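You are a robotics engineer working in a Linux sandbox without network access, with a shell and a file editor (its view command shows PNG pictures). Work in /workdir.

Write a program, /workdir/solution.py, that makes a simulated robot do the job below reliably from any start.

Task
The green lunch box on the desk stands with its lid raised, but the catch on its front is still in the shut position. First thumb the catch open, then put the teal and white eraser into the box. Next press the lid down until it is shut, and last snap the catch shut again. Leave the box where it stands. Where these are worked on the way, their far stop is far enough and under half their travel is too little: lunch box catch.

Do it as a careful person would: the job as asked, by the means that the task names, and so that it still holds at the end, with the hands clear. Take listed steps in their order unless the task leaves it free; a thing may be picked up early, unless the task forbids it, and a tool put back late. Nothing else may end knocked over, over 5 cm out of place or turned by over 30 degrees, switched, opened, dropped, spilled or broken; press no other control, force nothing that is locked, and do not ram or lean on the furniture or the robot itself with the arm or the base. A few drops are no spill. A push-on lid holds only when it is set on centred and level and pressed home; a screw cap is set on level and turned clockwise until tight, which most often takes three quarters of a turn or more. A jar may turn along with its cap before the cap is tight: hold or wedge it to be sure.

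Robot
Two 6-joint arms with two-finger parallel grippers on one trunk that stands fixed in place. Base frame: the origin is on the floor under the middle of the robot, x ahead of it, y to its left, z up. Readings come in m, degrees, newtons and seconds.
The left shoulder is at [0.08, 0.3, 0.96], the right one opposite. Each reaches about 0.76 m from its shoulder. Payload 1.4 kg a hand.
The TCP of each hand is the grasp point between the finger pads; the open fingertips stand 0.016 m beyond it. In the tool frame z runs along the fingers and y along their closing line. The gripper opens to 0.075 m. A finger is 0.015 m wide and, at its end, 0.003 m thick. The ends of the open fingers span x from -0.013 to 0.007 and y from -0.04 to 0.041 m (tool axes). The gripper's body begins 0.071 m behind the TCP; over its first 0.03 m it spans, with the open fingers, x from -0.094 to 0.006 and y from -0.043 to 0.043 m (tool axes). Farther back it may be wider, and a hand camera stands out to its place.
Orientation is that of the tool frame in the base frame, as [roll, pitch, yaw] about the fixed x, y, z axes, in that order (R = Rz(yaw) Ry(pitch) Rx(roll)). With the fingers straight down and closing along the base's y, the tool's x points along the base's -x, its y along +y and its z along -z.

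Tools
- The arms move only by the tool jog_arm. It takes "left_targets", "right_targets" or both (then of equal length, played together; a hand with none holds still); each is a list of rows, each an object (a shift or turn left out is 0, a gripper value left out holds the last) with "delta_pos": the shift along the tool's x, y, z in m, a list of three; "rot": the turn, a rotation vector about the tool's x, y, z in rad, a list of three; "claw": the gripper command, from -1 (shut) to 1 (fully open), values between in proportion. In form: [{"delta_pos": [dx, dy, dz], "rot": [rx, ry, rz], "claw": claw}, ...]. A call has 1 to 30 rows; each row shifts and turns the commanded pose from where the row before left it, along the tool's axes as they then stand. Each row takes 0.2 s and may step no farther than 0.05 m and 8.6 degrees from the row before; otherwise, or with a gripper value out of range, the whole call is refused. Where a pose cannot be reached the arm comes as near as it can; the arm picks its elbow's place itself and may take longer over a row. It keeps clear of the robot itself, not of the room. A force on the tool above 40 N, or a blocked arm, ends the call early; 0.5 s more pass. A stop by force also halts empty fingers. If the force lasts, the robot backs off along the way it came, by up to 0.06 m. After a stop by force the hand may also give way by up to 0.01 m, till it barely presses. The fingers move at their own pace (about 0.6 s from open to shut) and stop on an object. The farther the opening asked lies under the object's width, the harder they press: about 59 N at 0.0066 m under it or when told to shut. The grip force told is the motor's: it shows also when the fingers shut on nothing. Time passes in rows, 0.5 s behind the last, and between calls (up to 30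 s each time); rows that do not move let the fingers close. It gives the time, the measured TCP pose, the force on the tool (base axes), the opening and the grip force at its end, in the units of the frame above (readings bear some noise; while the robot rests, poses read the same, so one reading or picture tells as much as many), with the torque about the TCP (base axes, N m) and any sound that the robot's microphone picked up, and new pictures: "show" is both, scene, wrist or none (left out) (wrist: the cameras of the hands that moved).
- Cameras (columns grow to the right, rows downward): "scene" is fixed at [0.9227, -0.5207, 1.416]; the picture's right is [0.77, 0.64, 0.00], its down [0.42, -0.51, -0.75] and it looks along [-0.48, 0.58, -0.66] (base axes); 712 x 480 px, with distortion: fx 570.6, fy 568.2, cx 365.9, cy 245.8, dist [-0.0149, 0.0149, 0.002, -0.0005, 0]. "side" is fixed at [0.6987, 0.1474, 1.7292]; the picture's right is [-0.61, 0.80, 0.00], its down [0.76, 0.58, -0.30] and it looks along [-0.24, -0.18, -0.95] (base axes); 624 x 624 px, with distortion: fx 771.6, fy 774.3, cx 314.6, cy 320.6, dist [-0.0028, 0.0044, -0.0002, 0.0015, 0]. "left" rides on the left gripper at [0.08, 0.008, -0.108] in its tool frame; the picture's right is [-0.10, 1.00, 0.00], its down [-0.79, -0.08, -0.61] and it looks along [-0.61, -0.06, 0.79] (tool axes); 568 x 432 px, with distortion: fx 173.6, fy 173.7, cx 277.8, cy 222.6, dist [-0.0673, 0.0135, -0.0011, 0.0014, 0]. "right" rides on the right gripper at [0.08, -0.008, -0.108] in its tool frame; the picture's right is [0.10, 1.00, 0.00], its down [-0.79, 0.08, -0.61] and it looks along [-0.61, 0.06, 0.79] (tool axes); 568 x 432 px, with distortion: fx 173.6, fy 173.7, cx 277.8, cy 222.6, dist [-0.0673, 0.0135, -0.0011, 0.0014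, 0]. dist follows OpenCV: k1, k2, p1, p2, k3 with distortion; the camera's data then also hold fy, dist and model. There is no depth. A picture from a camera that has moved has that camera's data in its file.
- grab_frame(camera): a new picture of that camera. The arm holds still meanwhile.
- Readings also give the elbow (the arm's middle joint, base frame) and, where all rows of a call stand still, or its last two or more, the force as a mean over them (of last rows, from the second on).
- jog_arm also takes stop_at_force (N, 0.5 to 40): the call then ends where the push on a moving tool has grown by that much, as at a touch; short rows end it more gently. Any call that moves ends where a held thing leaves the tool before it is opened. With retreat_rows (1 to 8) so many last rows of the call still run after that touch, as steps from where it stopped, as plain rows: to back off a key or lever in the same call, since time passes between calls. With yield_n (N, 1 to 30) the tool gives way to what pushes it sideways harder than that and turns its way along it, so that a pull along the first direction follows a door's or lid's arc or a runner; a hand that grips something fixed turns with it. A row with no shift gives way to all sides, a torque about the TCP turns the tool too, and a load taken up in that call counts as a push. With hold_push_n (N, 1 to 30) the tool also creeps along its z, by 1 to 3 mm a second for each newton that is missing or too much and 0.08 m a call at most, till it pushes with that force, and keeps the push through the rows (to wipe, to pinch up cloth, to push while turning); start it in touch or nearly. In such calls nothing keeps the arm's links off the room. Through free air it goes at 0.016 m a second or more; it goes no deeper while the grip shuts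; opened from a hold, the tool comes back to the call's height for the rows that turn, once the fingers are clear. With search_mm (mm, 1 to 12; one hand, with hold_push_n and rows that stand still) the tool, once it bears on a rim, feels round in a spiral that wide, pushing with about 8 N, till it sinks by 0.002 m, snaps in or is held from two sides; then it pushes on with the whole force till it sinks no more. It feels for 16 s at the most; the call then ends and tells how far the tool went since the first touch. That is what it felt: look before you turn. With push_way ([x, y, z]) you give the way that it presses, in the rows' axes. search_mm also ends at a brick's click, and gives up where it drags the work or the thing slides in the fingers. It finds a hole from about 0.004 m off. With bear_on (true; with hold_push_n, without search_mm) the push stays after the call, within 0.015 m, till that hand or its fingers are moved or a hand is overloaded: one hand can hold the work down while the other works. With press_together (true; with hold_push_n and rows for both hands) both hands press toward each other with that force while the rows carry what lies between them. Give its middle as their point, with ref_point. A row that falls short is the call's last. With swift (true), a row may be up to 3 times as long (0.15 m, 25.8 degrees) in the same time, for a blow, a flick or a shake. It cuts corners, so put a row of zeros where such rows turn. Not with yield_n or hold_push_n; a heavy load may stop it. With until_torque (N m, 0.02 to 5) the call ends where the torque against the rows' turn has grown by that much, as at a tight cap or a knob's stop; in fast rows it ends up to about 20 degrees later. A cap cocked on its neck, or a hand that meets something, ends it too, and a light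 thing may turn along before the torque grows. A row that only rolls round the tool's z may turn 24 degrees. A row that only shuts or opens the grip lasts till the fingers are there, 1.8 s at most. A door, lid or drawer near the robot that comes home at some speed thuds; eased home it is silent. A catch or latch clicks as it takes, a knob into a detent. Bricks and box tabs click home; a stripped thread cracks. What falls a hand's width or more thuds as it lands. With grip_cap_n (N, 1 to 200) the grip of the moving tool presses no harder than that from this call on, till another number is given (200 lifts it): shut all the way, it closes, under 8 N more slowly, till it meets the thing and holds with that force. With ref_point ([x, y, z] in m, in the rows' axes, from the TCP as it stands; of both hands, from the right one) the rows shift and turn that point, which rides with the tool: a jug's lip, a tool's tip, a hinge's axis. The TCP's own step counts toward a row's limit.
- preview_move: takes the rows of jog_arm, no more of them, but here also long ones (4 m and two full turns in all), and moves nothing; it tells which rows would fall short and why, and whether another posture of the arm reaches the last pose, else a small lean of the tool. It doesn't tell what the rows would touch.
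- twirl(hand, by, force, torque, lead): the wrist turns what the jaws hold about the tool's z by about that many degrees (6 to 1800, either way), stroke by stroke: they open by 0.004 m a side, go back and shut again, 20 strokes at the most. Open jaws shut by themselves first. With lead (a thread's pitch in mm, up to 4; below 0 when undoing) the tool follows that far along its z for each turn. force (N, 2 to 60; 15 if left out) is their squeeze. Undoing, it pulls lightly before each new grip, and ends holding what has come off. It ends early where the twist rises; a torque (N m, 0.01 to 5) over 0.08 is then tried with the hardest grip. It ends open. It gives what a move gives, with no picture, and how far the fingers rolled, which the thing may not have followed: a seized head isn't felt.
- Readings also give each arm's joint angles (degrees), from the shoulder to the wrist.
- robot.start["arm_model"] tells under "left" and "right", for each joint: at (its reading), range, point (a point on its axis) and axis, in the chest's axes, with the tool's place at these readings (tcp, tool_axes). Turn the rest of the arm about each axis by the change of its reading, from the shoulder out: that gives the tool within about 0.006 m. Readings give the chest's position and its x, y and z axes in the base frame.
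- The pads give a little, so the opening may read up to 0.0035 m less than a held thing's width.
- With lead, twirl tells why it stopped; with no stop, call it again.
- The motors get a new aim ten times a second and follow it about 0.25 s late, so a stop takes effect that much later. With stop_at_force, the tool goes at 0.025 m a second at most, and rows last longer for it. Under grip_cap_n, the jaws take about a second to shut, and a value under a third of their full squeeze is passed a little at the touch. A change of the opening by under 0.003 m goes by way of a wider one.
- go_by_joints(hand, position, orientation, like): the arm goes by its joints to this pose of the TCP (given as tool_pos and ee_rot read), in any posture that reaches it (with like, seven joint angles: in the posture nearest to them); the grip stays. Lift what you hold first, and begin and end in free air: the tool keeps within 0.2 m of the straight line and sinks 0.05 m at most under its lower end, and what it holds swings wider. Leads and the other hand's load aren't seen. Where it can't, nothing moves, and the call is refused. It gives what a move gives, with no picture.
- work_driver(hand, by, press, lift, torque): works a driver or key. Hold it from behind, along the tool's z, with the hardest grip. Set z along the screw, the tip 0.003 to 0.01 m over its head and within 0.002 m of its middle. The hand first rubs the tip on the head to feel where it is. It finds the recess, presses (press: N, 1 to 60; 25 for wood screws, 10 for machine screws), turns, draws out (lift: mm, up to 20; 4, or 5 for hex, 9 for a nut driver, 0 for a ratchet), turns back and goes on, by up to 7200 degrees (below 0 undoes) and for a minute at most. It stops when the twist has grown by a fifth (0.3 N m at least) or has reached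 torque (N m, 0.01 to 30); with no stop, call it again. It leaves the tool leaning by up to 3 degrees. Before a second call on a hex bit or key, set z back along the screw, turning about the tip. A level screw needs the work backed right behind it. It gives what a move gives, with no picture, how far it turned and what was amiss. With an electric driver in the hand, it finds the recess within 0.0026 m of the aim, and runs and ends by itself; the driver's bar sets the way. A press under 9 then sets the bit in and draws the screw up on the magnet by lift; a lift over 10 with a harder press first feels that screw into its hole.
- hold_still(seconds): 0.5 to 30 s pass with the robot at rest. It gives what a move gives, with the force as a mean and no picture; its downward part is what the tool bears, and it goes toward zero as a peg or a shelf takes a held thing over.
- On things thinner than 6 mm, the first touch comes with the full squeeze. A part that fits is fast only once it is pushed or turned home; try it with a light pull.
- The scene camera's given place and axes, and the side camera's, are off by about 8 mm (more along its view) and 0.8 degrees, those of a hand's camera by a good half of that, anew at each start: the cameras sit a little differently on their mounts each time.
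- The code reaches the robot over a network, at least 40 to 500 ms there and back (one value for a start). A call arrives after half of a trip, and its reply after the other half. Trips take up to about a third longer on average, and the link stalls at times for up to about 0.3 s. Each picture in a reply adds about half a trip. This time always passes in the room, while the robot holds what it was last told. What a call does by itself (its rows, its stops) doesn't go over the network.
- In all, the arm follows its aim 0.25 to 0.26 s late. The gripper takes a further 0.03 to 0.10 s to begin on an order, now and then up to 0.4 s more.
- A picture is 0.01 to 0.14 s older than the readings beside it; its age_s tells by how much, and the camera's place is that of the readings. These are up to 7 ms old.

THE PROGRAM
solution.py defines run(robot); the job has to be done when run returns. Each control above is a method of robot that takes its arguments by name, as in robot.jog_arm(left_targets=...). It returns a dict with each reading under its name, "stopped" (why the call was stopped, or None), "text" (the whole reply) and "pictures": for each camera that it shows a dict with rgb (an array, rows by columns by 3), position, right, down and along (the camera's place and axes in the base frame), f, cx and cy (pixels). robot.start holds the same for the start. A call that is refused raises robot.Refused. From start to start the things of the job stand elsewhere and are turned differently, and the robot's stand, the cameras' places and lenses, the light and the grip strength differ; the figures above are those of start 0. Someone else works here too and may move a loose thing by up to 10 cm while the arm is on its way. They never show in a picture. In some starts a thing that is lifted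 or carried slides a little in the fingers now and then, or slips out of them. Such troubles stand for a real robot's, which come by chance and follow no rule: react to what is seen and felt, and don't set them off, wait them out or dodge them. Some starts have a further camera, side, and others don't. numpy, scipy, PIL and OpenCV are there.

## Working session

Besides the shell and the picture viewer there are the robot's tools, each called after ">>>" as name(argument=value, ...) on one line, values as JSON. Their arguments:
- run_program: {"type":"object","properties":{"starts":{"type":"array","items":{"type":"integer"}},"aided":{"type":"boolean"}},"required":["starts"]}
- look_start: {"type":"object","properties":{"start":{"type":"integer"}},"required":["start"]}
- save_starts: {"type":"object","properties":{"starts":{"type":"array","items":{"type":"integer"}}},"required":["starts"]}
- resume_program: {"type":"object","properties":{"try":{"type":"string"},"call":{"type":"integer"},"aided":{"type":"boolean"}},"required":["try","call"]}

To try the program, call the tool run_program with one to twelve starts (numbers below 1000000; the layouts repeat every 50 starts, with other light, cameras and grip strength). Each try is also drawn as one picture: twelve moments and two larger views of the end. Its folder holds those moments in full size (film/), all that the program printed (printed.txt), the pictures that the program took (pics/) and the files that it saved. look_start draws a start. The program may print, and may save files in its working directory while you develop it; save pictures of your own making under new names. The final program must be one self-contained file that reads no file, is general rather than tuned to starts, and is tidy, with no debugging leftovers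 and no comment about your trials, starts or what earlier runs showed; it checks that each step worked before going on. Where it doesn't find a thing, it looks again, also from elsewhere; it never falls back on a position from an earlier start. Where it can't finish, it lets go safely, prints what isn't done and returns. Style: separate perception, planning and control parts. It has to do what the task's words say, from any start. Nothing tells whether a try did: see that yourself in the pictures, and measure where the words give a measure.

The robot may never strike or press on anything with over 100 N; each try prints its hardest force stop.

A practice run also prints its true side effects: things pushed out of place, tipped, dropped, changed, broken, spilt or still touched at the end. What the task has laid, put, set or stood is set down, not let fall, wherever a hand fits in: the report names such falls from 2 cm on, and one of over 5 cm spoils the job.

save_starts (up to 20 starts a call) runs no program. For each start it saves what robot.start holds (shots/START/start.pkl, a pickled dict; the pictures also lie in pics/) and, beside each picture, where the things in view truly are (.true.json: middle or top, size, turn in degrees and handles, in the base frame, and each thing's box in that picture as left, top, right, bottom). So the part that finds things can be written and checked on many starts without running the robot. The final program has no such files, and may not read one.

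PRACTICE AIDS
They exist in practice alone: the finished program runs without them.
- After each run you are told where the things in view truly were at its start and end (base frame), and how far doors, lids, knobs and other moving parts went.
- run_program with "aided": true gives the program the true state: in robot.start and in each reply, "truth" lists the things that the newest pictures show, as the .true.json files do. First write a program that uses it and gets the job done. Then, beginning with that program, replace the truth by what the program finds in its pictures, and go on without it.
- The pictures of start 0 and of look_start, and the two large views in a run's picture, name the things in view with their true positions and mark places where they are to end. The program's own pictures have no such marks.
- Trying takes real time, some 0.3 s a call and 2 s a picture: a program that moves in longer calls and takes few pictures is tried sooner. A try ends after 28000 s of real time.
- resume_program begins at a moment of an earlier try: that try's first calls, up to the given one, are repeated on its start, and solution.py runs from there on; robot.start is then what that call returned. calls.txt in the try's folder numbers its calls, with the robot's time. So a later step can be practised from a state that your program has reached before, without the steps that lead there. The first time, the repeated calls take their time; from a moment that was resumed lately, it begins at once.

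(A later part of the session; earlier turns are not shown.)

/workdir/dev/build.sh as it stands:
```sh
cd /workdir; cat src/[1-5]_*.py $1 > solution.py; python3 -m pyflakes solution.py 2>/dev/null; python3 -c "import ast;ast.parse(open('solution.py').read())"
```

>>> run_program(starts=[615], aided=true)

```text
start 615: the program ran to its end; ended at 352 s after 206 calls; force stops 0; side effects: none; picture: runs/044_start615/film.png
truly, at the start (base frame, m): lunch box catch middle [0.448, -0.145, 0.807], turned to 0.0 degrees (shut 0.0, open 80.0); eraser middle [0.658, 0.154, 0.766], turned -133.0 degrees; lunch box middle [0.526, -0.14, 0.781], turned -87.0 degrees; lunch box lid middle [0.6, -0.136, 0.881], turned to 75.0 degrees (shut 0.0, open 105.0); toy car middle [0.691, 0.39, 0.773], turned -70.0 degrees; rear wheel middle [0.684, 0.41, 0.766], turned to 0.0 degrees (shut 0.0, open 360.0); front wheel middle [0.698, 0.37, 0.766], turned to 0.0 degrees (shut 0.0, open 360.0); coin middle [0.75, 0.25, 0.761], turned -90.0 degrees; tumbler middle [0.78, -0.27, 0.806], turned -90.0 degrees; letter block middle [0.801, 0.35, 0.777], turned -102.0 degrees; pencil middle [0.751, 0.09, 0.764], turned -8.0 degrees; sponge middle [0.77, -0.51, 0.778]
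truly, at the end (base frame, m): lunch box catch middle [0.448, -0.145, 0.807], turned to 0.0 degrees (shut 0.0, open 80.0); eraser middle [0.658, 0.154, 0.766], turned -133.0 degrees; lunch box middle [0.526, -0.14, 0.781], turned -87.0 degrees; lunch box lid middle [0.6, -0.136, 0.881], turned to 75.0 degrees (shut 0.0, open 105.0); front wheel middle [0.698, 0.37, 0.766], turned to 0.0 degrees (shut 0.0, open 360.0); toy car middle [0.691, 0.39, 0.773], turned -70.0 degrees; rear wheel middle [0.684, 0.41, 0.766], turned to 0.0 degrees (shut 0.0, open 360.0); coin middle [0.75, 0.25, 0.761], turned -90.0 degrees; pencil middle [0.751, 0.09, 0.764], turned -8.0 degrees; letter block middle [0.801, 0.35, 0.777], turned -102.0 degrees; coin middle [0.83, 0.25, 0.761], turned -90.0 degrees; coin middle [0.84, 0.195, 0.761], turned -90.0 degrees; letter block middle [0.891, 0.31, 0.777], turned -68.0 degrees; money tin middle [0.901, 0.18, 0.805], turned -90.0 degrees; letter block middle [0.886, 0.395, 0.777], turned -85.0 degrees; baseball cap middle [0.783, 0.537, 0.811], turned -65.0 degrees
truly, parts that move: lunch box catch turns from 0 (shut) to 80 (open) degrees: 0 at the start, 0 to 0 on the way, 0 at the end; lunch box lid turns from 0 (shut) to 105 (open) degrees: 75 at the start, 75 to 75 on the way, 75 at the end; rear wheel turns from 0 (shut) to 360 (open) degrees: 0 at the start, 0 to 0 on the way, 0 at the end; front wheel turns from 0 (shut) to 360 (open) degrees: 0 at the start, 0 to 0 on the way, 0 at the end
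slow 70 L0.11 rows19 stopped in row 19 
mid 70 L0.11 rows10 stopped in row 10 
calls 70 20/4d/0.5 30/5d/0.3 39/7d/1.1 49/9d/1.3 59/11d/1.7 69/13d/2.0 78/14d/2.7 87/16d/3.9 96/17d/5.4 L0.10999999999999999 rows2 stopped in row 2 (
fast 70 74/14d/2.2 L0.11 rows1 stopped in row 1 (
two 70 40/7d/0.9 74/14d/2.3
slow 70 L0.11 rows19 stopped in row 19 
mid 70 L0.11 rows10 stopped in row 10 
calls 70 20/4d/1.1 30/6d/0.3 40/7d/0.8 49/9d/2.3 59/11d/2.0 68/12d/2.6 78/14d/3.1 87/16d/4.0 96/17d/5.6 105/19d/6.6
fast 70 74/13d/2.6 L0.11 rows1 stopped in row 1 (
two 70 40/7d/0.7 74/14d/2.3
slow 45 104/19d/5.1
mid 45 L0.11 rows11 stopped in row 11 
calls 45 20/3d/0.6 29/5d/1.3 39/7d/1.8 48/9d/1.8 58/10d/3.2 67/12d/2.6 76/13d/3.3 86/15d/3.9 95/17d/4.6 104/19d/5.0
fast 45 72/13d/2.8 L0.11 rows1 stopped in row 1 (
two 45 39/7d/1.8 72/13d/3.3
slow 45 L0.11 rows21 stopped in row 21 
mid 45 L0.11 rows11 stopped in row 11 
calls 45 20/3d/0.8 29/5d/1.3 39/7d/1.8 48/9d/3.1 58/10d/1.9 68/12d/3.0 77/14d/3.6 86/15d/4.0 95/17d/4.5 L0.10999999999999999 rows1 stopped in row 1 (
fast 45 72/13d/3.3 L0.11 rows1 stopped in row 1 (
two 45 39/7d/1.8 72/13d/3.0
Done: the eraser is in the lunch box, and lid and catch are shut.
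sounds [] calls 206 real 378
```

```bash
cd /workdir && sh dev/build.sh && cmp solution.py dev/solution_v4.py && echo same && wc -l solution.py && ls runs | tail -30
```

```text
same
1890 solution.py
039_start161
039_start166
039_start167
039_start171
039_start176
039_start177
039_start189
039_start191
039_start193
039_start194
039_start196
040_start220
040_start225
040_start228
040_start243
041_start601
041_start604
041_start605
041_start606
041_start607
041_start608
041_start609
041_start612
041_start613
041_start614
041_start615
041_start618
042_start615
043_start615
044_start615
```

```bash
cd /workdir && cat src/4_control.py
```

```text
# --------------------------------------------------------------------------------------
# Control
# --------------------------------------------------------------------------------------

class Rig:
    """The link to the robot: makes its calls and keeps the latest readings."""

    def __init__(self, robot):
        self.robot, self.reading, self.sounds = robot, robot.start, ""
        self.cameras = [name for name in ("scene", "side") if name in robot.start["pictures"]]
        self.world = World({side: Chain(robot.start, side) for side in SIDES})
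        self.joints = {side: chain.read_joints(robot.start)
                       for side, chain in self.world.chains.items()}
        self.arms = {side: Arm(self, side) for side in SIDES}

    def call(self, name, **arguments):
        reply = getattr(self.robot, name)(**arguments)
        if "left_tool_pos" in reply:
            self.reading = reply
            for side, chain in self.world.chains.items():
                q = chain.read_joints(reply)
                if np.abs(q - self.joints[side]).max() > 0.1:
                    self.world.arm_moved(side, q - self.joints[side])
                self.joints[side] = q
        self.sounds += str(reply.get("heard", ""))
        return reply

    def view(self, name, reply=None):
        reply = reply or self.call("grab_frame", camera=name)
        openings = {side: arm.opening for side, arm in self.arms.items()}
        return View(name, reply["pictures"][name], dict(self.joints), openings)

    def calibrate(self):
        """Find how the hand cameras sit, by watching the fingers open and shut."""
        views = {side: [] for side in SIDES}
        for claw in (0.9, 0.35, -0.2, -0.75):
            rows = [dict(claw=claw)] * 3
            reply = self.call("jog_arm", left_targets=rows, right_targets=rows, show="wrist")
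            for side in SIDES:
                self.arms[side].claw = claw
                views[side].append(self.view(side, reply))
        for side, chain in self.world.chains.items():
            stated = chain.read_tool(self.reading).inverse() @ views[side][-1].stated
            self.world.mounts[side] = calibrate_mount(views[side], stated)


class Arm:
    """Moves one soft arm to true poses, leading its command by friction and by force."""

    STIFFNESS = np.array([80.0, 80.0, 80.0, 10.0, 10.0, 10.0])
    FRICTION_LAG = np.array([0.18, 0.62, 0.4, 0.33, 0.28, 0.22])
    MOST_BIAS = 0.7
    MOST_LEAD = (0.075, 13.5)
    BRISK, SLOW, GENTLE = 0.03, 0.01, 0.005

    def __init__(self, rig, side):
        self.rig, self.world, self.side = rig, rig.world, side
        self.chain = rig.world.chains[side]
        self.command, self.claw = rig.joints[side], 1.0
        self.bias, self.lag, self.heading = np.zeros(6), self.FRICTION_LAG, np.zeros(6)
        self.adrift = False

    @property
    def q(self):
        return self.rig.joints[self.side]

    @property
    def opening(self):
        return self.rig.reading[self.side + "_opening"]

    @property
    def tool(self):
        return self.world.tool(self.side, self.q)

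    @property
    def tip(self):
        return self.tool.out(TIP)

    def rows(self, start, goal, step):
        """Jog rows along a straight line in joint space, none longer than step."""
        for count in itertools.count(1):
            poses = [self.chain.forward(q) for q in np.linspace(start, goal, count + 1)]
            moves = [a.inverse() @ b for a, b in zip(poses, poses[1:])]
            if all(np.linalg.norm(move.p) <= step
                   and np.linalg.norm(turn_vector(move.R)) <= min(0.13, 6 * step)
                   for move in moves):
                return [dict(delta_pos=move.p.tolist(), rot=turn_vector(move.R).tolist(),
                             claw=self.claw) for move in moves]

    def send(self, commands, step, **options):
        """Play joint commands; a stop or a row out of reach ends the attempt."""
        rows = []
        for command in commands:
            command = np.clip(command, self.chain.limits[:, 0] + 2, self.chain.limits[:, 1] - 2)
            rows += self.rows(self.command, command, step)
            self.command = command
        for first in range(0, len(rows), 30):
            reply = self.rig.call("jog_arm", **{self.side + "_targets": rows[first:first + 30]},
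                                  **options)
            if reply["stopped"] or "out of reach" in reply["text"]:
                self.command, self.adrift = self.q, True
                raise Retry(reply["stopped"] or f"the {self.side} arm fell short of its way")

    def reseat(self):
        """After a stop the commanded pose is unsure; in free air, set it anew."""
        if self.adrift:
            pose = self.chain.forward(self.q)
            angles = Rotation.from_matrix(pose.R).as_euler("xyz", degrees=True)
            self.rig.call("go_by_joints", hand=self.side, position=pose.p.tolist(),
                          orientation=angles.tolist(),
                          like=list(self.rig.reading[self.side + "_joint angles"]))
            self.command, self.bias, self.adrift = self.chain.inverse(pose), np.zeros(6), False

    def follow(self, path, step):
        """Go through joint readings; gives what the joints fall short of the last.

        Each leg first takes up the friction, so that all joints set off together.
        """
        commands, q, lead = [], self.q, None
        for goal in path:
            heading = np.sign(goal - q) * (np.abs(goal - q) > 0.08)
            if lead is None or np.any(heading != self.heading):
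                self.heading, lead = heading, self.bias + heading * self.lag
                commands.append(q + lead)
            commands.append(goal + lead)
            q = goal
        self.send(commands, step)
        return q - self.q

    def learn(self, shortfall, share=1.0):
        """Lead later commands by what a move in free air fell short."""
        shortfall = share * np.clip(shortfall, -1, 1)
        self.bias = np.clip(self.bias + 0.7 * shortfall, -self.MOST_BIAS, self.MOST_BIAS)
        self.lag = np.clip(self.lag + 0.3 * shortfall * self.heading,
                           0.3 * self.FRICTION_LAG, 1.6 * self.FRICTION_LAG)

    def fly(self, path):
        """Go briskly through free air, and let the soft arm come to rest."""
        self.bias = self.bias / 2
        self.learn(self.follow(path, self.BRISK), 0.5)
        self.rig.call("hold_still", seconds=2.0)

    def move(self, poses, step=SLOW):
        """Go through true poses along straight lines; gives the joints' shortfall."""
        path, start = [], self.tool
        for pose in poses:
            count = 1 + int(start.gap(pose)[0] / 0.025)
            path += [self.world.joints_for(self.side, start.toward(pose, (k + 1) / count))
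                     for k in range(count)]
            start = pose
        return self.follow(path, step)

    def settle(self, pose, tolerance=0.0015, step=SLOW):
        """Move to a true pose in free air and take out what friction leaves of the way."""
        for _ in range(4):
            if np.linalg.norm(pose.out(TIP) - self.tip) < tolerance:
                break
            self.learn(self.move([pose], step))

    def press(self, pose, force, step=SLOW):
        """Lean on what the fingertips meet at a true pose, with up to a force in base axes.

        The command's lead is bounded, or the robot would take the arm for blocked.
        """
        q = self.world.joints_for(self.side, pose)
        command = q + self.bias + np.degrees(self.chain.tip_levers(q) @ force / self.STIFFNESS)
        lead = self.chain.forward(self.q).gap(self.chain.forward(command))
        excess = max(1.0, *np.divide(lead, self.MOST_LEAD))
        self.send([self.q + (command - self.q) / excess], step)

    def ease(self):
        """Take away the push while the hand stays where it is."""
        self.send([self.q + self.bias], self.SLOW)

    def set_opening(self, opening):
        """Ask for an opening, which the fingers take on during the next move."""
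        self.claw = float(np.clip(2 * opening / FULL_OPENING - 1, -1, 1))

    def grip(self, opening, force=200):
        self.set_opening(opening)
        rows = [dict(claw=self.claw)] * 4
        self.rig.call("jog_arm", **{self.side + "_targets": rows}, grip_cap_n=force)
```

```bash
cd /workdir && cat src/5_task.py
```

```text
# --------------------------------------------------------------------------------------
# The job
# --------------------------------------------------------------------------------------

class Job:
    """The steps of the job, each of which is checked and begun again if it did not work."""

    PIN_FORCE, LID_FORCE, GRIP_FORCE = 8, 12, 25
    ATTEMPTS = 6

    def __init__(self, robot):
        self.rig = Rig(robot)
        self.world, self.arms = self.rig.world, self.rig.arms
        self.planner = Planner(self.world)
        self.steps = [("open the catch", self.open_catch),
                      ("put the eraser into the box", self.stow_eraser),
                      ("press the lid shut", self.shut_lid),
                      ("snap the catch shut", self.shut_catch),
                      ("leave the shut box", self.finish)]
        self.attempt = 0
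        self.grasp = self.hold = self.closing = None

    def do(self):
        self.rig.calibrate()
        self.find_box()
        while self.steps:
            name, step = self.steps[0]
            for self.attempt in range(self.ATTEMPTS):
                try:
                    if self.attempt:
                        self.withdraw()
                        self.find_box()
                    step()
                    break
                except Retry as trouble:
                    print(f"Could not yet {name}: {trouble}.")
            else:
                raise GiveUp("every attempt failed")
            self.steps.pop(0)
            self.planner.tried.clear()

    def finish(self):
        """Take the hands away, and see that the box stays shut."""
        if self.hold:
            self.take_turn(self.hold.side)
            self.let_up()
        self.look(*self.arms.values(), fixed=True)
        self.check_lid()

    def abandon(self):
        """Put a held eraser back where it was taken, and take the hands away."""
        self.withdraw()
        if self.carrier:
            arm, eraser = self.carrier, self.world.eraser()
            self.travel(arm, eraser @ self.grasp["above"])
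            self.set_down(arm, self.grasp, eraser)
            self.park(arm)

    # Looking

    def all_views(self):
        return [self.rig.view(name) for name in self.rig.cameras + list(SIDES)]

    def find_box(self):
        """Search for the box, if need be with the hands looking from higher up."""
        for posts in ((), (0.24, 25), (0.32, 12)):
            if posts:
                for arm in self.arms.values():
                    arm.fly([self.planner.rest(arm.side, *posts)])
            if self.world.find_box(self.all_views()):
                return
        raise GiveUp("the lunch box is not to be seen")

    def look(self, *arms, fixed=False, catch=False):
        """Check the box through the arms' cameras, and through the fixed ones if asked."""
        views = [self.rig.view(name)
                 for name in [arm.side for arm in arms] + fixed * self.rig.cameras]
        if not self.world.track_box(views, catch):
            raise Retry("the box is not where it was")
        return views

    def find_eraser(self):
        """Search for the eraser, if need be with a hand going round the box."""
        world = self.world
        if world.find_eraser(self.look(*self.arms.values(), fixed=True)):
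            return
        for place in self.planner.SEARCH_PLACES:
            plan = self.planner.lookout(world.box().out(place))
            if plan:
                arm = self.take_turn(plan.side)
                arm.set_opening(FULL_OPENING)
                self.travel(arm, plan["look"])
                if world.find_eraser(self.look(arm, fixed=True)):
                    return
        raise GiveUp("the eraser is not to be seen")

    def spot_eraser(self, arm, place):
        """Look for the eraser through a hand's camera, at a place first; tells if it is seen."""
        view = self.rig.view(arm.side)
        self.world.track_box([view])
        return self.world.track_eraser(view, place) or self.world.find_eraser([view])

    # Getting about

    @property
    def carrier(self):
        """The arm that has the eraser between its fingers, or None."""
        if self.grasp and self.arms[self.grasp.side].opening > 0.006:
            return self.arms[self.grasp.side]
        return None

    def state_of(self, arm):
        if arm is self.carrier:
            return Stop(opening=arm.opening, load=self.grasp.grip.load())
        return Stop(opening=max(arm.opening, (arm.claw + 1) / 2 * FULL_OPENING))

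    def box_axis(self, index):
        return self.world.box().R[:, index]

    def other_arm_spheres(self, arm):
        other = self.arms[other_side(arm.side)]
        return self.planner.arm_spheres(other.side, other.q, self.state_of(other))

    def route_to(self, arm, q):
        return self.planner.route(arm.side, arm.q, q, self.state_of(arm),
                                  self.other_arm_spheres(arm))

    def travel(self, arm, pose):
        arm.fly(self.route_to(arm, self.world.joints_for(arm.side, pose)))

    def park(self, arm):
        rest = self.planner.rest(arm.side)
        if np.abs(rest - arm.q).max() > 5:
            arm.fly(self.route_to(arm, rest))

    def take_turn(self, side):
        """Park the other arm, and give the one that is to work alone."""
        self.park(self.arms[other_side(side)])
        return self.arms[side]

    def approach(self, plan, name):
        """Take an arm to a stop that lies clear of the box, and put it right by sight."""
        arm, stop = self.arms[plan.side], plan.stops[name]
        self.planner.tried.append(plan)
        if arm is not self.carrier and abs(arm.opening - stop.opening) > 0.003:
            arm.grip(stop.opening)
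        standoff = self.planner.standoff(arm.side, stop, self.other_arm_spheres(arm))
        arm.fly(self.route_to(arm, standoff))
        self.look(arm, fixed=True)
        arm.settle(self.world.box() @ stop.pose, 0.003)
        return arm

    def back_off(self, arm):
        """Take a hand away from the box or the desk, if it is close to either."""
        state, other = self.state_of(arm), self.other_arm_spheres(arm)
        low = arm.tip[2] < self.world.desk + 0.05
        if low or self.planner.clearance(arm.side, arm.q, state) < 0.015:
            self.world.box_touched()
            with contextlib.suppress(Retry):
                arm.ease()
            arm.move([self.planner.way_out(arm.side, arm.q, state, other)])

    def withdraw(self):
        """Take both hands off the things and to their rests, a pressing one last.

        A hand that the other hinders is left until that one has made room.
        """
        pressing, self.hold = self.hold and self.hold.side, None
        for arm in sorted(self.arms.values(), key=lambda arm: arm.side == pressing):
            with contextlib.suppress(Retry):
                self.back_off(arm)
        for arm in sorted(self.arms.values(), key=lambda arm: arm.tip[0]):
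            self.park(arm)
            arm.reseat()

    def hold_down(self, plan, force):
        """Pin the box to the desk with one hand's fingers."""
        arm = self.approach(plan, "above")
        arm.settle(self.world.box() @ plan["near"], 0.003)
        self.look(arm)
        press, self.hold = self.world.box() @ plan["press"], plan
        arm.move([press], Arm.GENTLE)
        arm.press(press, -force * UP)
        self.world.box_touched()

    def let_up(self):
        plan, self.hold = self.hold, None
        arm = self.arms[plan.side]
        arm.ease()
        arm.move([arm.tool.shifted(0.015 * UP), self.world.box() @ plan["above"]])
        self.world.box_touched()
        self.park(arm)

    # The catch

    def open_catch(self):
        """Pin the box with one hand, and thumb the catch over to its stop with the other."""
        world, far_enough = self.world, 0.7 * CATCH_TRAVEL
        if self.attempt and world.catch > far_enough:
            return
        hold, work = self.planner.best_pair(self.planner.open_box_holds,
                                            self.planner.catch_openings)
        self.hold_down(hold, self.PIN_FORCE)
        arm = self.approach(work, "above")
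        if world.lid < 55:
            raise GiveUp("the lid has come down over the catch")
        arm.settle(world.box() @ work["behind"].shifted(0.012 * UP), 0.003)
        self.look(arm)
        box = world.box()
        arm.settle(box @ work["behind"], step=Arm.GENTLE)
        hook = box @ work["hook"]
        pull = unit(hook.R[:, 0] - 0.5 * self.box_axis(0))
        arm.move([hook], Arm.GENTLE)
        for force in (2.5, 3.5, 4.5, 6.0, 7.5, 9.0):
            arm.press(hook, force * pull, Arm.GENTLE)
            drawn = (hook.out(TIP) - arm.tip) @ self.box_axis(0)
            on_rim = box.into(arm.tip)[2] < RIM + 0.0045
            if drawn > (0.006 if on_rim else 0.012):
                break
        else:
            raise Retry("the catch does not give")
        arm.move([box @ work["over"], box @ work["flat"]], Arm.GENTLE)
        arm.press(box @ work["flat"], -1.5 * UP, Arm.GENTLE)
        arm.move([box @ work["over"], box @ work["above"]])
        world.box_touched()
        self.look(arm, fixed=True, catch=True)
        self.park(arm)
        self.let_up()
        if world.catch < far_enough:
            raise Retry(f"the catch stands at only {world.catch:.0f} degrees")

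    def reach_under_catch(self, arm, work):
        """Slide the fingertips under the open catch without meeting its lip."""
        box = self.world.box()
        for dip in (0.0, 0.004, 0.007):
            low, under = (box @ work[name].shifted(-dip * UP) for name in ("low", "under"))
            arm.settle(low, 0.003, Arm.GENTLE)
            arm.learn(arm.move([low.toward(under, 0.4)], Arm.GENTLE))
            arm.move([under], Arm.GENTLE)
            short, _, high = box.into(arm.tip) - work["under"].out(TIP)
            if short > -0.005 and high < 0.008:
                return
        raise Retry("the fingers do not get under the catch")

    def shut_catch(self):
        """Raise the catch and push it home while the other hand keeps the lid pressed."""
        world = self.world
        if not self.hold:
            self.press_lid()
        work = self.closing
        arm = self.approach(work, "before")
        self.look(arm)
        self.reach_under_catch(arm, work)
        self.rig.sounds = ""
        box = world.box()
        home = box @ work["home"]
        arm.learn(arm.move([box @ work["rising"], box @ work["upright"]], 0.004))
        arm.move([home], 0.004)
        for force in (2.0, 3.5, 5.0):
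            beyond, _, high = (arm.tip - home.out(TIP)) @ box.R
            if "click" in self.rig.sounds or beyond > 0.005 or high < -0.01:
                break
            arm.press(home, force * self.box_axis(0), Arm.GENTLE)
        arm.ease()
        arm.move([home.shifted(-0.03 * self.box_axis(0))])
        world.box_touched()
        self.look(*self.arms.values(), fixed=True, catch=True)
        if world.catch > (20 if "click" in self.rig.sounds else 6):
            raise Retry(f"the catch still stands at {world.catch:.0f} degrees")

    # The eraser

    def stow_eraser(self):
        """Carry the eraser into the box, by way of the desk if the grasp has to change."""
        world, put_in_box = self.world, functools.cache(self.planner.put_in_box)
        if not self.carrier:
            self.grasp = None
            self.find_eraser()
        for _ in range(3):
            if not self.carrier:
                if world.in_box(world.eraser().p):
                    self.withdraw()
                    return
                self.pick(put_in_box)
            grip = self.grasp.grip
            plan = put_in_box(grip) or self.planner.put_on_desk(grip, put_in_box)
            if not plan:
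                raise Retry("the hand cannot take the eraser to the box")
            arm = self.approach(plan, "above")
            self.set_down(arm, plan, world.box())
            world.box_touched()
            if not self.spot_eraser(arm, world.box().out(plan["down"].out(TIP))):
                raise Retry("the eraser is not where it was put")
        raise Retry("the eraser is not in the box")

    def pick(self, put_in_box):
        """Take the eraser from where it is last seen, and lift it."""
        for _ in range(4):
            grasp = self.planner.grasp(put_in_box)
            self.planner.tried.append(grasp)
            arm = self.take_turn(grasp.side)
            if self.close_in(arm, grasp):
                break
        else:
            raise Retry("the eraser keeps showing elsewhere")
        down = self.world.eraser() @ grasp["down"]
        self.lower(arm, down, 0.006)
        arm.grip(0.0, self.GRIP_FORCE)
        width = ERASER_LENGTH if grasp.grip.lengthwise else ERASER_WIDTH
        if not 0.008 < arm.opening < width + 0.006:
            arm.grip(grasp.stops["down"].opening)
            raise Retry("the fingers did not get the eraser squarely")
        self.grasp = grasp
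        arm.settle(down.shifted(self.planner.CARRY_HEIGHT * UP), 0.005)
        self.check_hold()

    def close_in(self, arm, grasp):
        """Bring the open hand just over the eraser; tells if the grasp still suits it."""
        world, planned = self.world, self.world.eraser()

        def suits(leeway):
            before = world.eraser()
            if not self.spot_eraser(arm, before.p):
                raise Retry("the eraser is not where it was")
            return (before.gap(world.eraser())[0] < leeway and planned.gap(world.eraser())[1] < 15
                    and self.planner.rate(grasp, world.eraser()))

        arm.set_opening(grasp.stops["above"].opening)
        self.travel(arm, (planned @ grasp["above"]).shifted(0.015 * UP))
        if not suits(0.035):
            return False
        arm.settle((world.eraser() @ grasp["down"]).shifted(0.03 * UP), 0.003)
        return suits(0.015)

    def lower(self, arm, pose, beyond):
        """Take the fingertips down until they, or what they hold, rest at a pose."""
        arm.settle(pose.shifted(0.02 * UP), 0.002)
        arm.move([pose.shifted(-beyond * UP)], Arm.GENTLE)

    def set_down(self, arm, plan, frame):
        """Lower the held eraser until it rests, and only then let go."""
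        self.lower(arm, frame @ plan["down"], 0.002)
        self.check_hold()
        arm.grip(plan.stops["down"].opening)
        self.grasp = None
        arm.settle(frame @ plan["above"], 0.005)

    def check_hold(self):
        if not self.carrier:
            raise Retry("the eraser has slipped out")

    # The lid

    def shut_lid(self):
        """Let the lid down, press it home and keep it pressed for the catch."""
        self.look(*self.arms.values(), fixed=True)
        if self.world.lid > 12:
            self.lower_lid()
        self.press_lid()

    def lower_lid(self):
        """Tip the lid forward with one finger and let it down on the other."""
        world, bite = self.world, 0.004 + 0.002 * self.attempt
        ways = itertools.chain(*(self.planner.lid_closings(side, bite) for side in SIDES))
        plan = next(iter(self.planner.best(ways, world.box())), None)
        if not plan:
            raise Retry("the lid is out of reach")

        def poses(kind):
            return [world.box() @ plan[name] for name in plan.stops if name.startswith(kind)]

        arm = self.approach(plan, "before")
        arm.settle(world.box() @ plan["around"], 0.002)
        self.look(arm)
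        arm.move(poses("tip"), Arm.GENTLE)
        world.box_touched()
        self.look(arm, fixed=True)
        if world.lid > 66:
            raise Retry("the lid did not come forward")
        arm.set_opening(FULL_OPENING)
        arm.move(poses("lower")[:-1], 0.007)
        self.look(arm, fixed=True)
        arm.move(poses("lower")[-1:], Arm.GENTLE)
        out = world.box() @ plan["out"]
        arm.move([out], 0.003)
        arm.move([out.shifted(0.04 * UP - 0.03 * self.box_axis(0))])
        self.look(arm, fixed=True)
        self.park(arm)
        if world.lid > 12:
            raise Retry(f"the lid still stands at {world.lid:.0f} degrees")

    def press_lid(self):
        """Press the lid home and keep it so, in a way that leaves room to shut the catch."""
        hold, self.closing = self.planner.best_pair(self.planner.lid_holds,
                                                    self.planner.catch_closings)
        self.hold_down(hold, self.LID_FORCE)
        self.look(self.arms[hold.side], fixed=True)
        self.check_lid()

    def check_lid(self):
        if self.world.lid > 3.5:
            raise Retry(f"the lid still stands at {self.world.lid:.0f} degrees")


def run(robot):
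    job = Job(robot)
    try:
        job.do()
    except (Retry, GiveUp, robot.Refused) as reason:
        print(f"Not done: {', '.join(name for name, _ in job.steps)} ({reason}).")
        for _ in range(3):
            with contextlib.suppress(Retry, GiveUp, robot.Refused):
                job.abandon()
                break
    else:
        print("Done: the eraser is in the lunch box, and lid and catch are shut.")
```

```bash
cd /workdir && ls runs/041_start615 runs/041_start615/film && cat runs/041_start615/printed.txt && sed -n 1,80p runs/041_start615/calls.txt | cut -c1-260
```

```text
runs/041_start615:
calls.txt
film
film.png
pics
printed.txt
solution.py

runs/041_start615/film:
00_0s.png
01_42s.png
02_55s.png
03_99s.png
04_121s.png
05_177s.png
06_200s.png
07_263s.png
08_304s.png
09_347s.png
10_385s.png
11_425s.png
Could not yet open the catch: stopped in row 8 (left hand): the arm was blocked (hand on something outside); the commanded pose is now the measured one.
Could not yet open the catch: stopped in row 7 (left hand): the arm was blocked (hand on something outside); the commanded pose is now the measured one.
Done: the eraser is in the lunch box, and lid and catch are shut.
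1 1.3 s jog_arm
2 2.9 s jog_arm
3 4.5 s jog_arm
4 6.4 s jog_arm
5 8.1 s grab_frame
6 8.3 s grab_frame
7 8.5 s grab_frame
8 8.7 s grab_frame
9 35.2 s jog_arm
10 39.6 s jog_arm
11 42.2 s hold_still
12 42.3 s grab_frame
13 42.4 s grab_frame
14 42.6 s grab_frame
15 45.0 s jog_arm
16 46.2 s jog_arm
17 46.3 s grab_frame
18 48.4 s jog_arm
19 51.1 s jog_arm
20 51.9 s jog_arm
21 54.7 s jog_arm
22 56.4 s jog_arm
23 59.0 s hold_still
24 64.3 s jog_arm
25 66.9 s hold_still
26 67.7 s go_by_joints
27 67.8 s grab_frame
28 68.0 s grab_frame
29 68.2 s grab_frame
30 68.4 s grab_frame
31 95.7 s jog_arm
32 98.3 s hold_still
33 98.4 s grab_frame
34 98.6 s grab_frame
35 98.8 s grab_frame
36 101.8 s jog_arm
37 102.8 s jog_arm
38 104.2 s jog_arm
39 104.3 s grab_frame
40 106.4 s jog_arm
41 109.0 s jog_arm
42 109.8 s jog_arm
43 112.6 s jog_arm
44 117.8 s jog_arm
45 120.3 s hold_still
46 121.2 s go_by_joints
47 121.2 s grab_frame
48 121.4 s grab_frame
49 121.6 s grab_frame
50 121.8 s grab_frame
51 156.7 s jog_arm
52 159.3 s hold_still
53 159.4 s grab_frame
54 159.6 s grab_frame
55 159.8 s grab_frame
56 162.5 s jog_arm
57 165.2 s jog_arm
58 165.2 s grab_frame
59 167.5 s jog_arm
60 169.5 s jog_arm
61 171.1 s jog_arm
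62 174.3 s jog_arm
63 176.9 s hold_still
64 176.9 s grab_frame
65 177.1 s grab_frame
66 177.3 s grab_frame
67 179.9 s jog_arm
68 180.9 s jog_arm
69 182.6 s jog_arm
70 182.7 s grab_frame
71 184.4 s jog_arm
72 186.1 s jog_arm
73 187.9 s jog_arm
74 188.9 s jog_arm
75 189.9 s jog_arm
76 191.1 s jog_arm
77 195.3 s jog_arm
78 196.3 s jog_arm
79 199.9 s jog_arm
80 200.0 s grab_frame
```

```bash
cd /workdir && cat dev/fm2.py; ls runs | grep ^041 | tr '\n' ' '; python3 dev/fm2.py $(ls runs | grep ^041)
```

```text
# for each run: the last fixed-camera picture with the lid still raised that shows the eraser in the box
import sys,glob,cv2,json,re,numpy as np
tiles=[]
for r in sys.argv[1:]:
    fs=sorted(glob.glob(f'runs/{r}/film/*.png'));row=[]
    for k in (6,7,11):
        im=cv2.imread(fs[k]);b,g,rr=np.moveaxis(cv2.imread(fs[11]).astype(int),-1,0)
        m=np.uint8((g-np.maximum(b,rr))>0.15*(g+15));n,l,s,c=cv2.connectedComponentsWithStats(m);i=1+s[1:,4].argmax();cx,cy=c[i];h=1.3*np.sqrt(s[i,4])
        z=90/h;im=cv2.warpAffine(im,np.array([[z,0,90-z*cx],[0,z,100-z*cy]]),(180,180),flags=cv2.INTER_AREA)
        cv2.putText(im,r[9:]+' '+fs[k].split('_')[-1][:-4],(3,14),0,0.45,(0,255,255),1);row.append(im)
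    tiles.append(np.hstack(row))
while len(tiles)%3: tiles.append(tiles[0]*0)
cv2.imwrite('dev/m1.png',np.vstack([np.hstack(tiles[i:i+3]) for i in range(0,len(tiles),3)]))
041_start601 041_start604 041_start605 041_start606 041_start607 041_start608 041_start609 041_start612 041_start613 041_start614 041_start615 041_start618 
```

View /workdir/dev/m1.png

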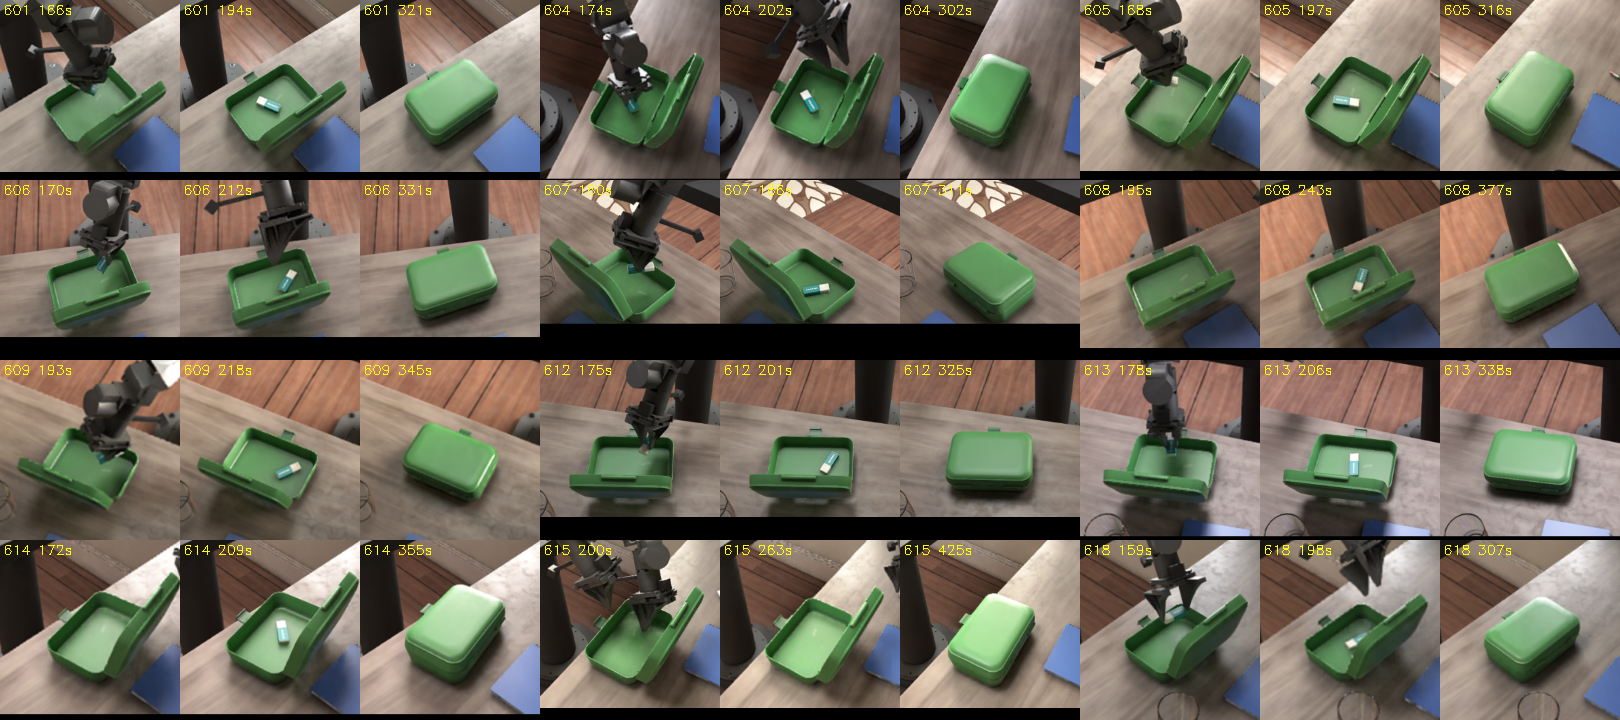

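View /workdir/runs/041_start615/film.png

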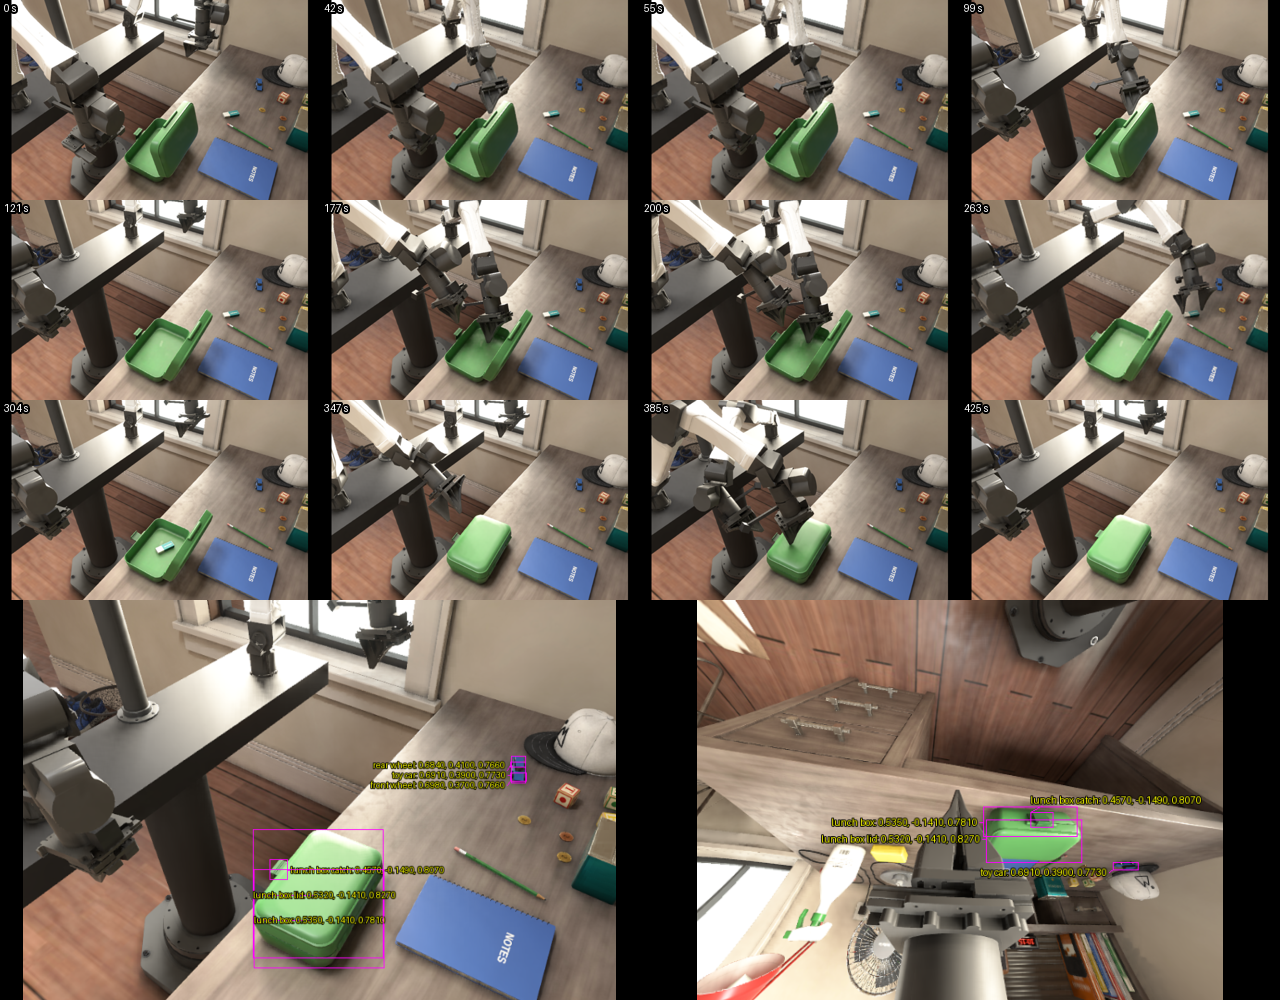

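```bash
cd /workdir && ls runs/041_start615/pics | head -60 && python3 - <<'E'
import cv2,numpy as np
t=[]
for f in ('01_42s','02_55s','03_99s'):
    im=cv2.imread(f'runs/041_start615/film/{f}.png');print(im.shape)
    h,w=im.shape[:2]
    c=im[int(h*.15):int(h*.95),int(w*.35):int(w*.8)]
    t.append(cv2.resize(c,None,fx=1.6,fy=1.6,interpolation=cv2.INTER_CUBIC))
cv2.imwrite('dev/m1.png',np.hstack(t))
E
```

```text
000_left.json
000_left.png
000_right.json
000_right.png
000_scene.json
000_scene.png
000_side.json
000_side.png
001_left.json
001_left.png
001_right.json
001_right.png
002_left.json
002_left.png
002_right.json
002_right.png
003_left.json
003_left.png
003_right.json
003_right.png
004_left.json
004_left.png
004_right.json
004_right.png
006_scene.json
006_scene.png
007_side.json
007_side.png
008_left.json
008_left.png
009_right.json
009_right.png
015_left.json
015_left.png
016_scene.json
016_scene.png
017_side.json
017_side.png
020_left.json
020_left.png
033_scene.json
033_scene.png
034_side.json
034_side.png
035_left.json
035_left.png
036_right.json
036_right.png
040_left.json
040_left.png
041_scene.json
041_scene.png
042_side.json
042_side.png
047_left.json
047_left.png
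057_scene.json
057_scene.png
058_side.json
058_side.png
(400, 640, 3)
(400, 640, 3)
(400, 640, 3)
```

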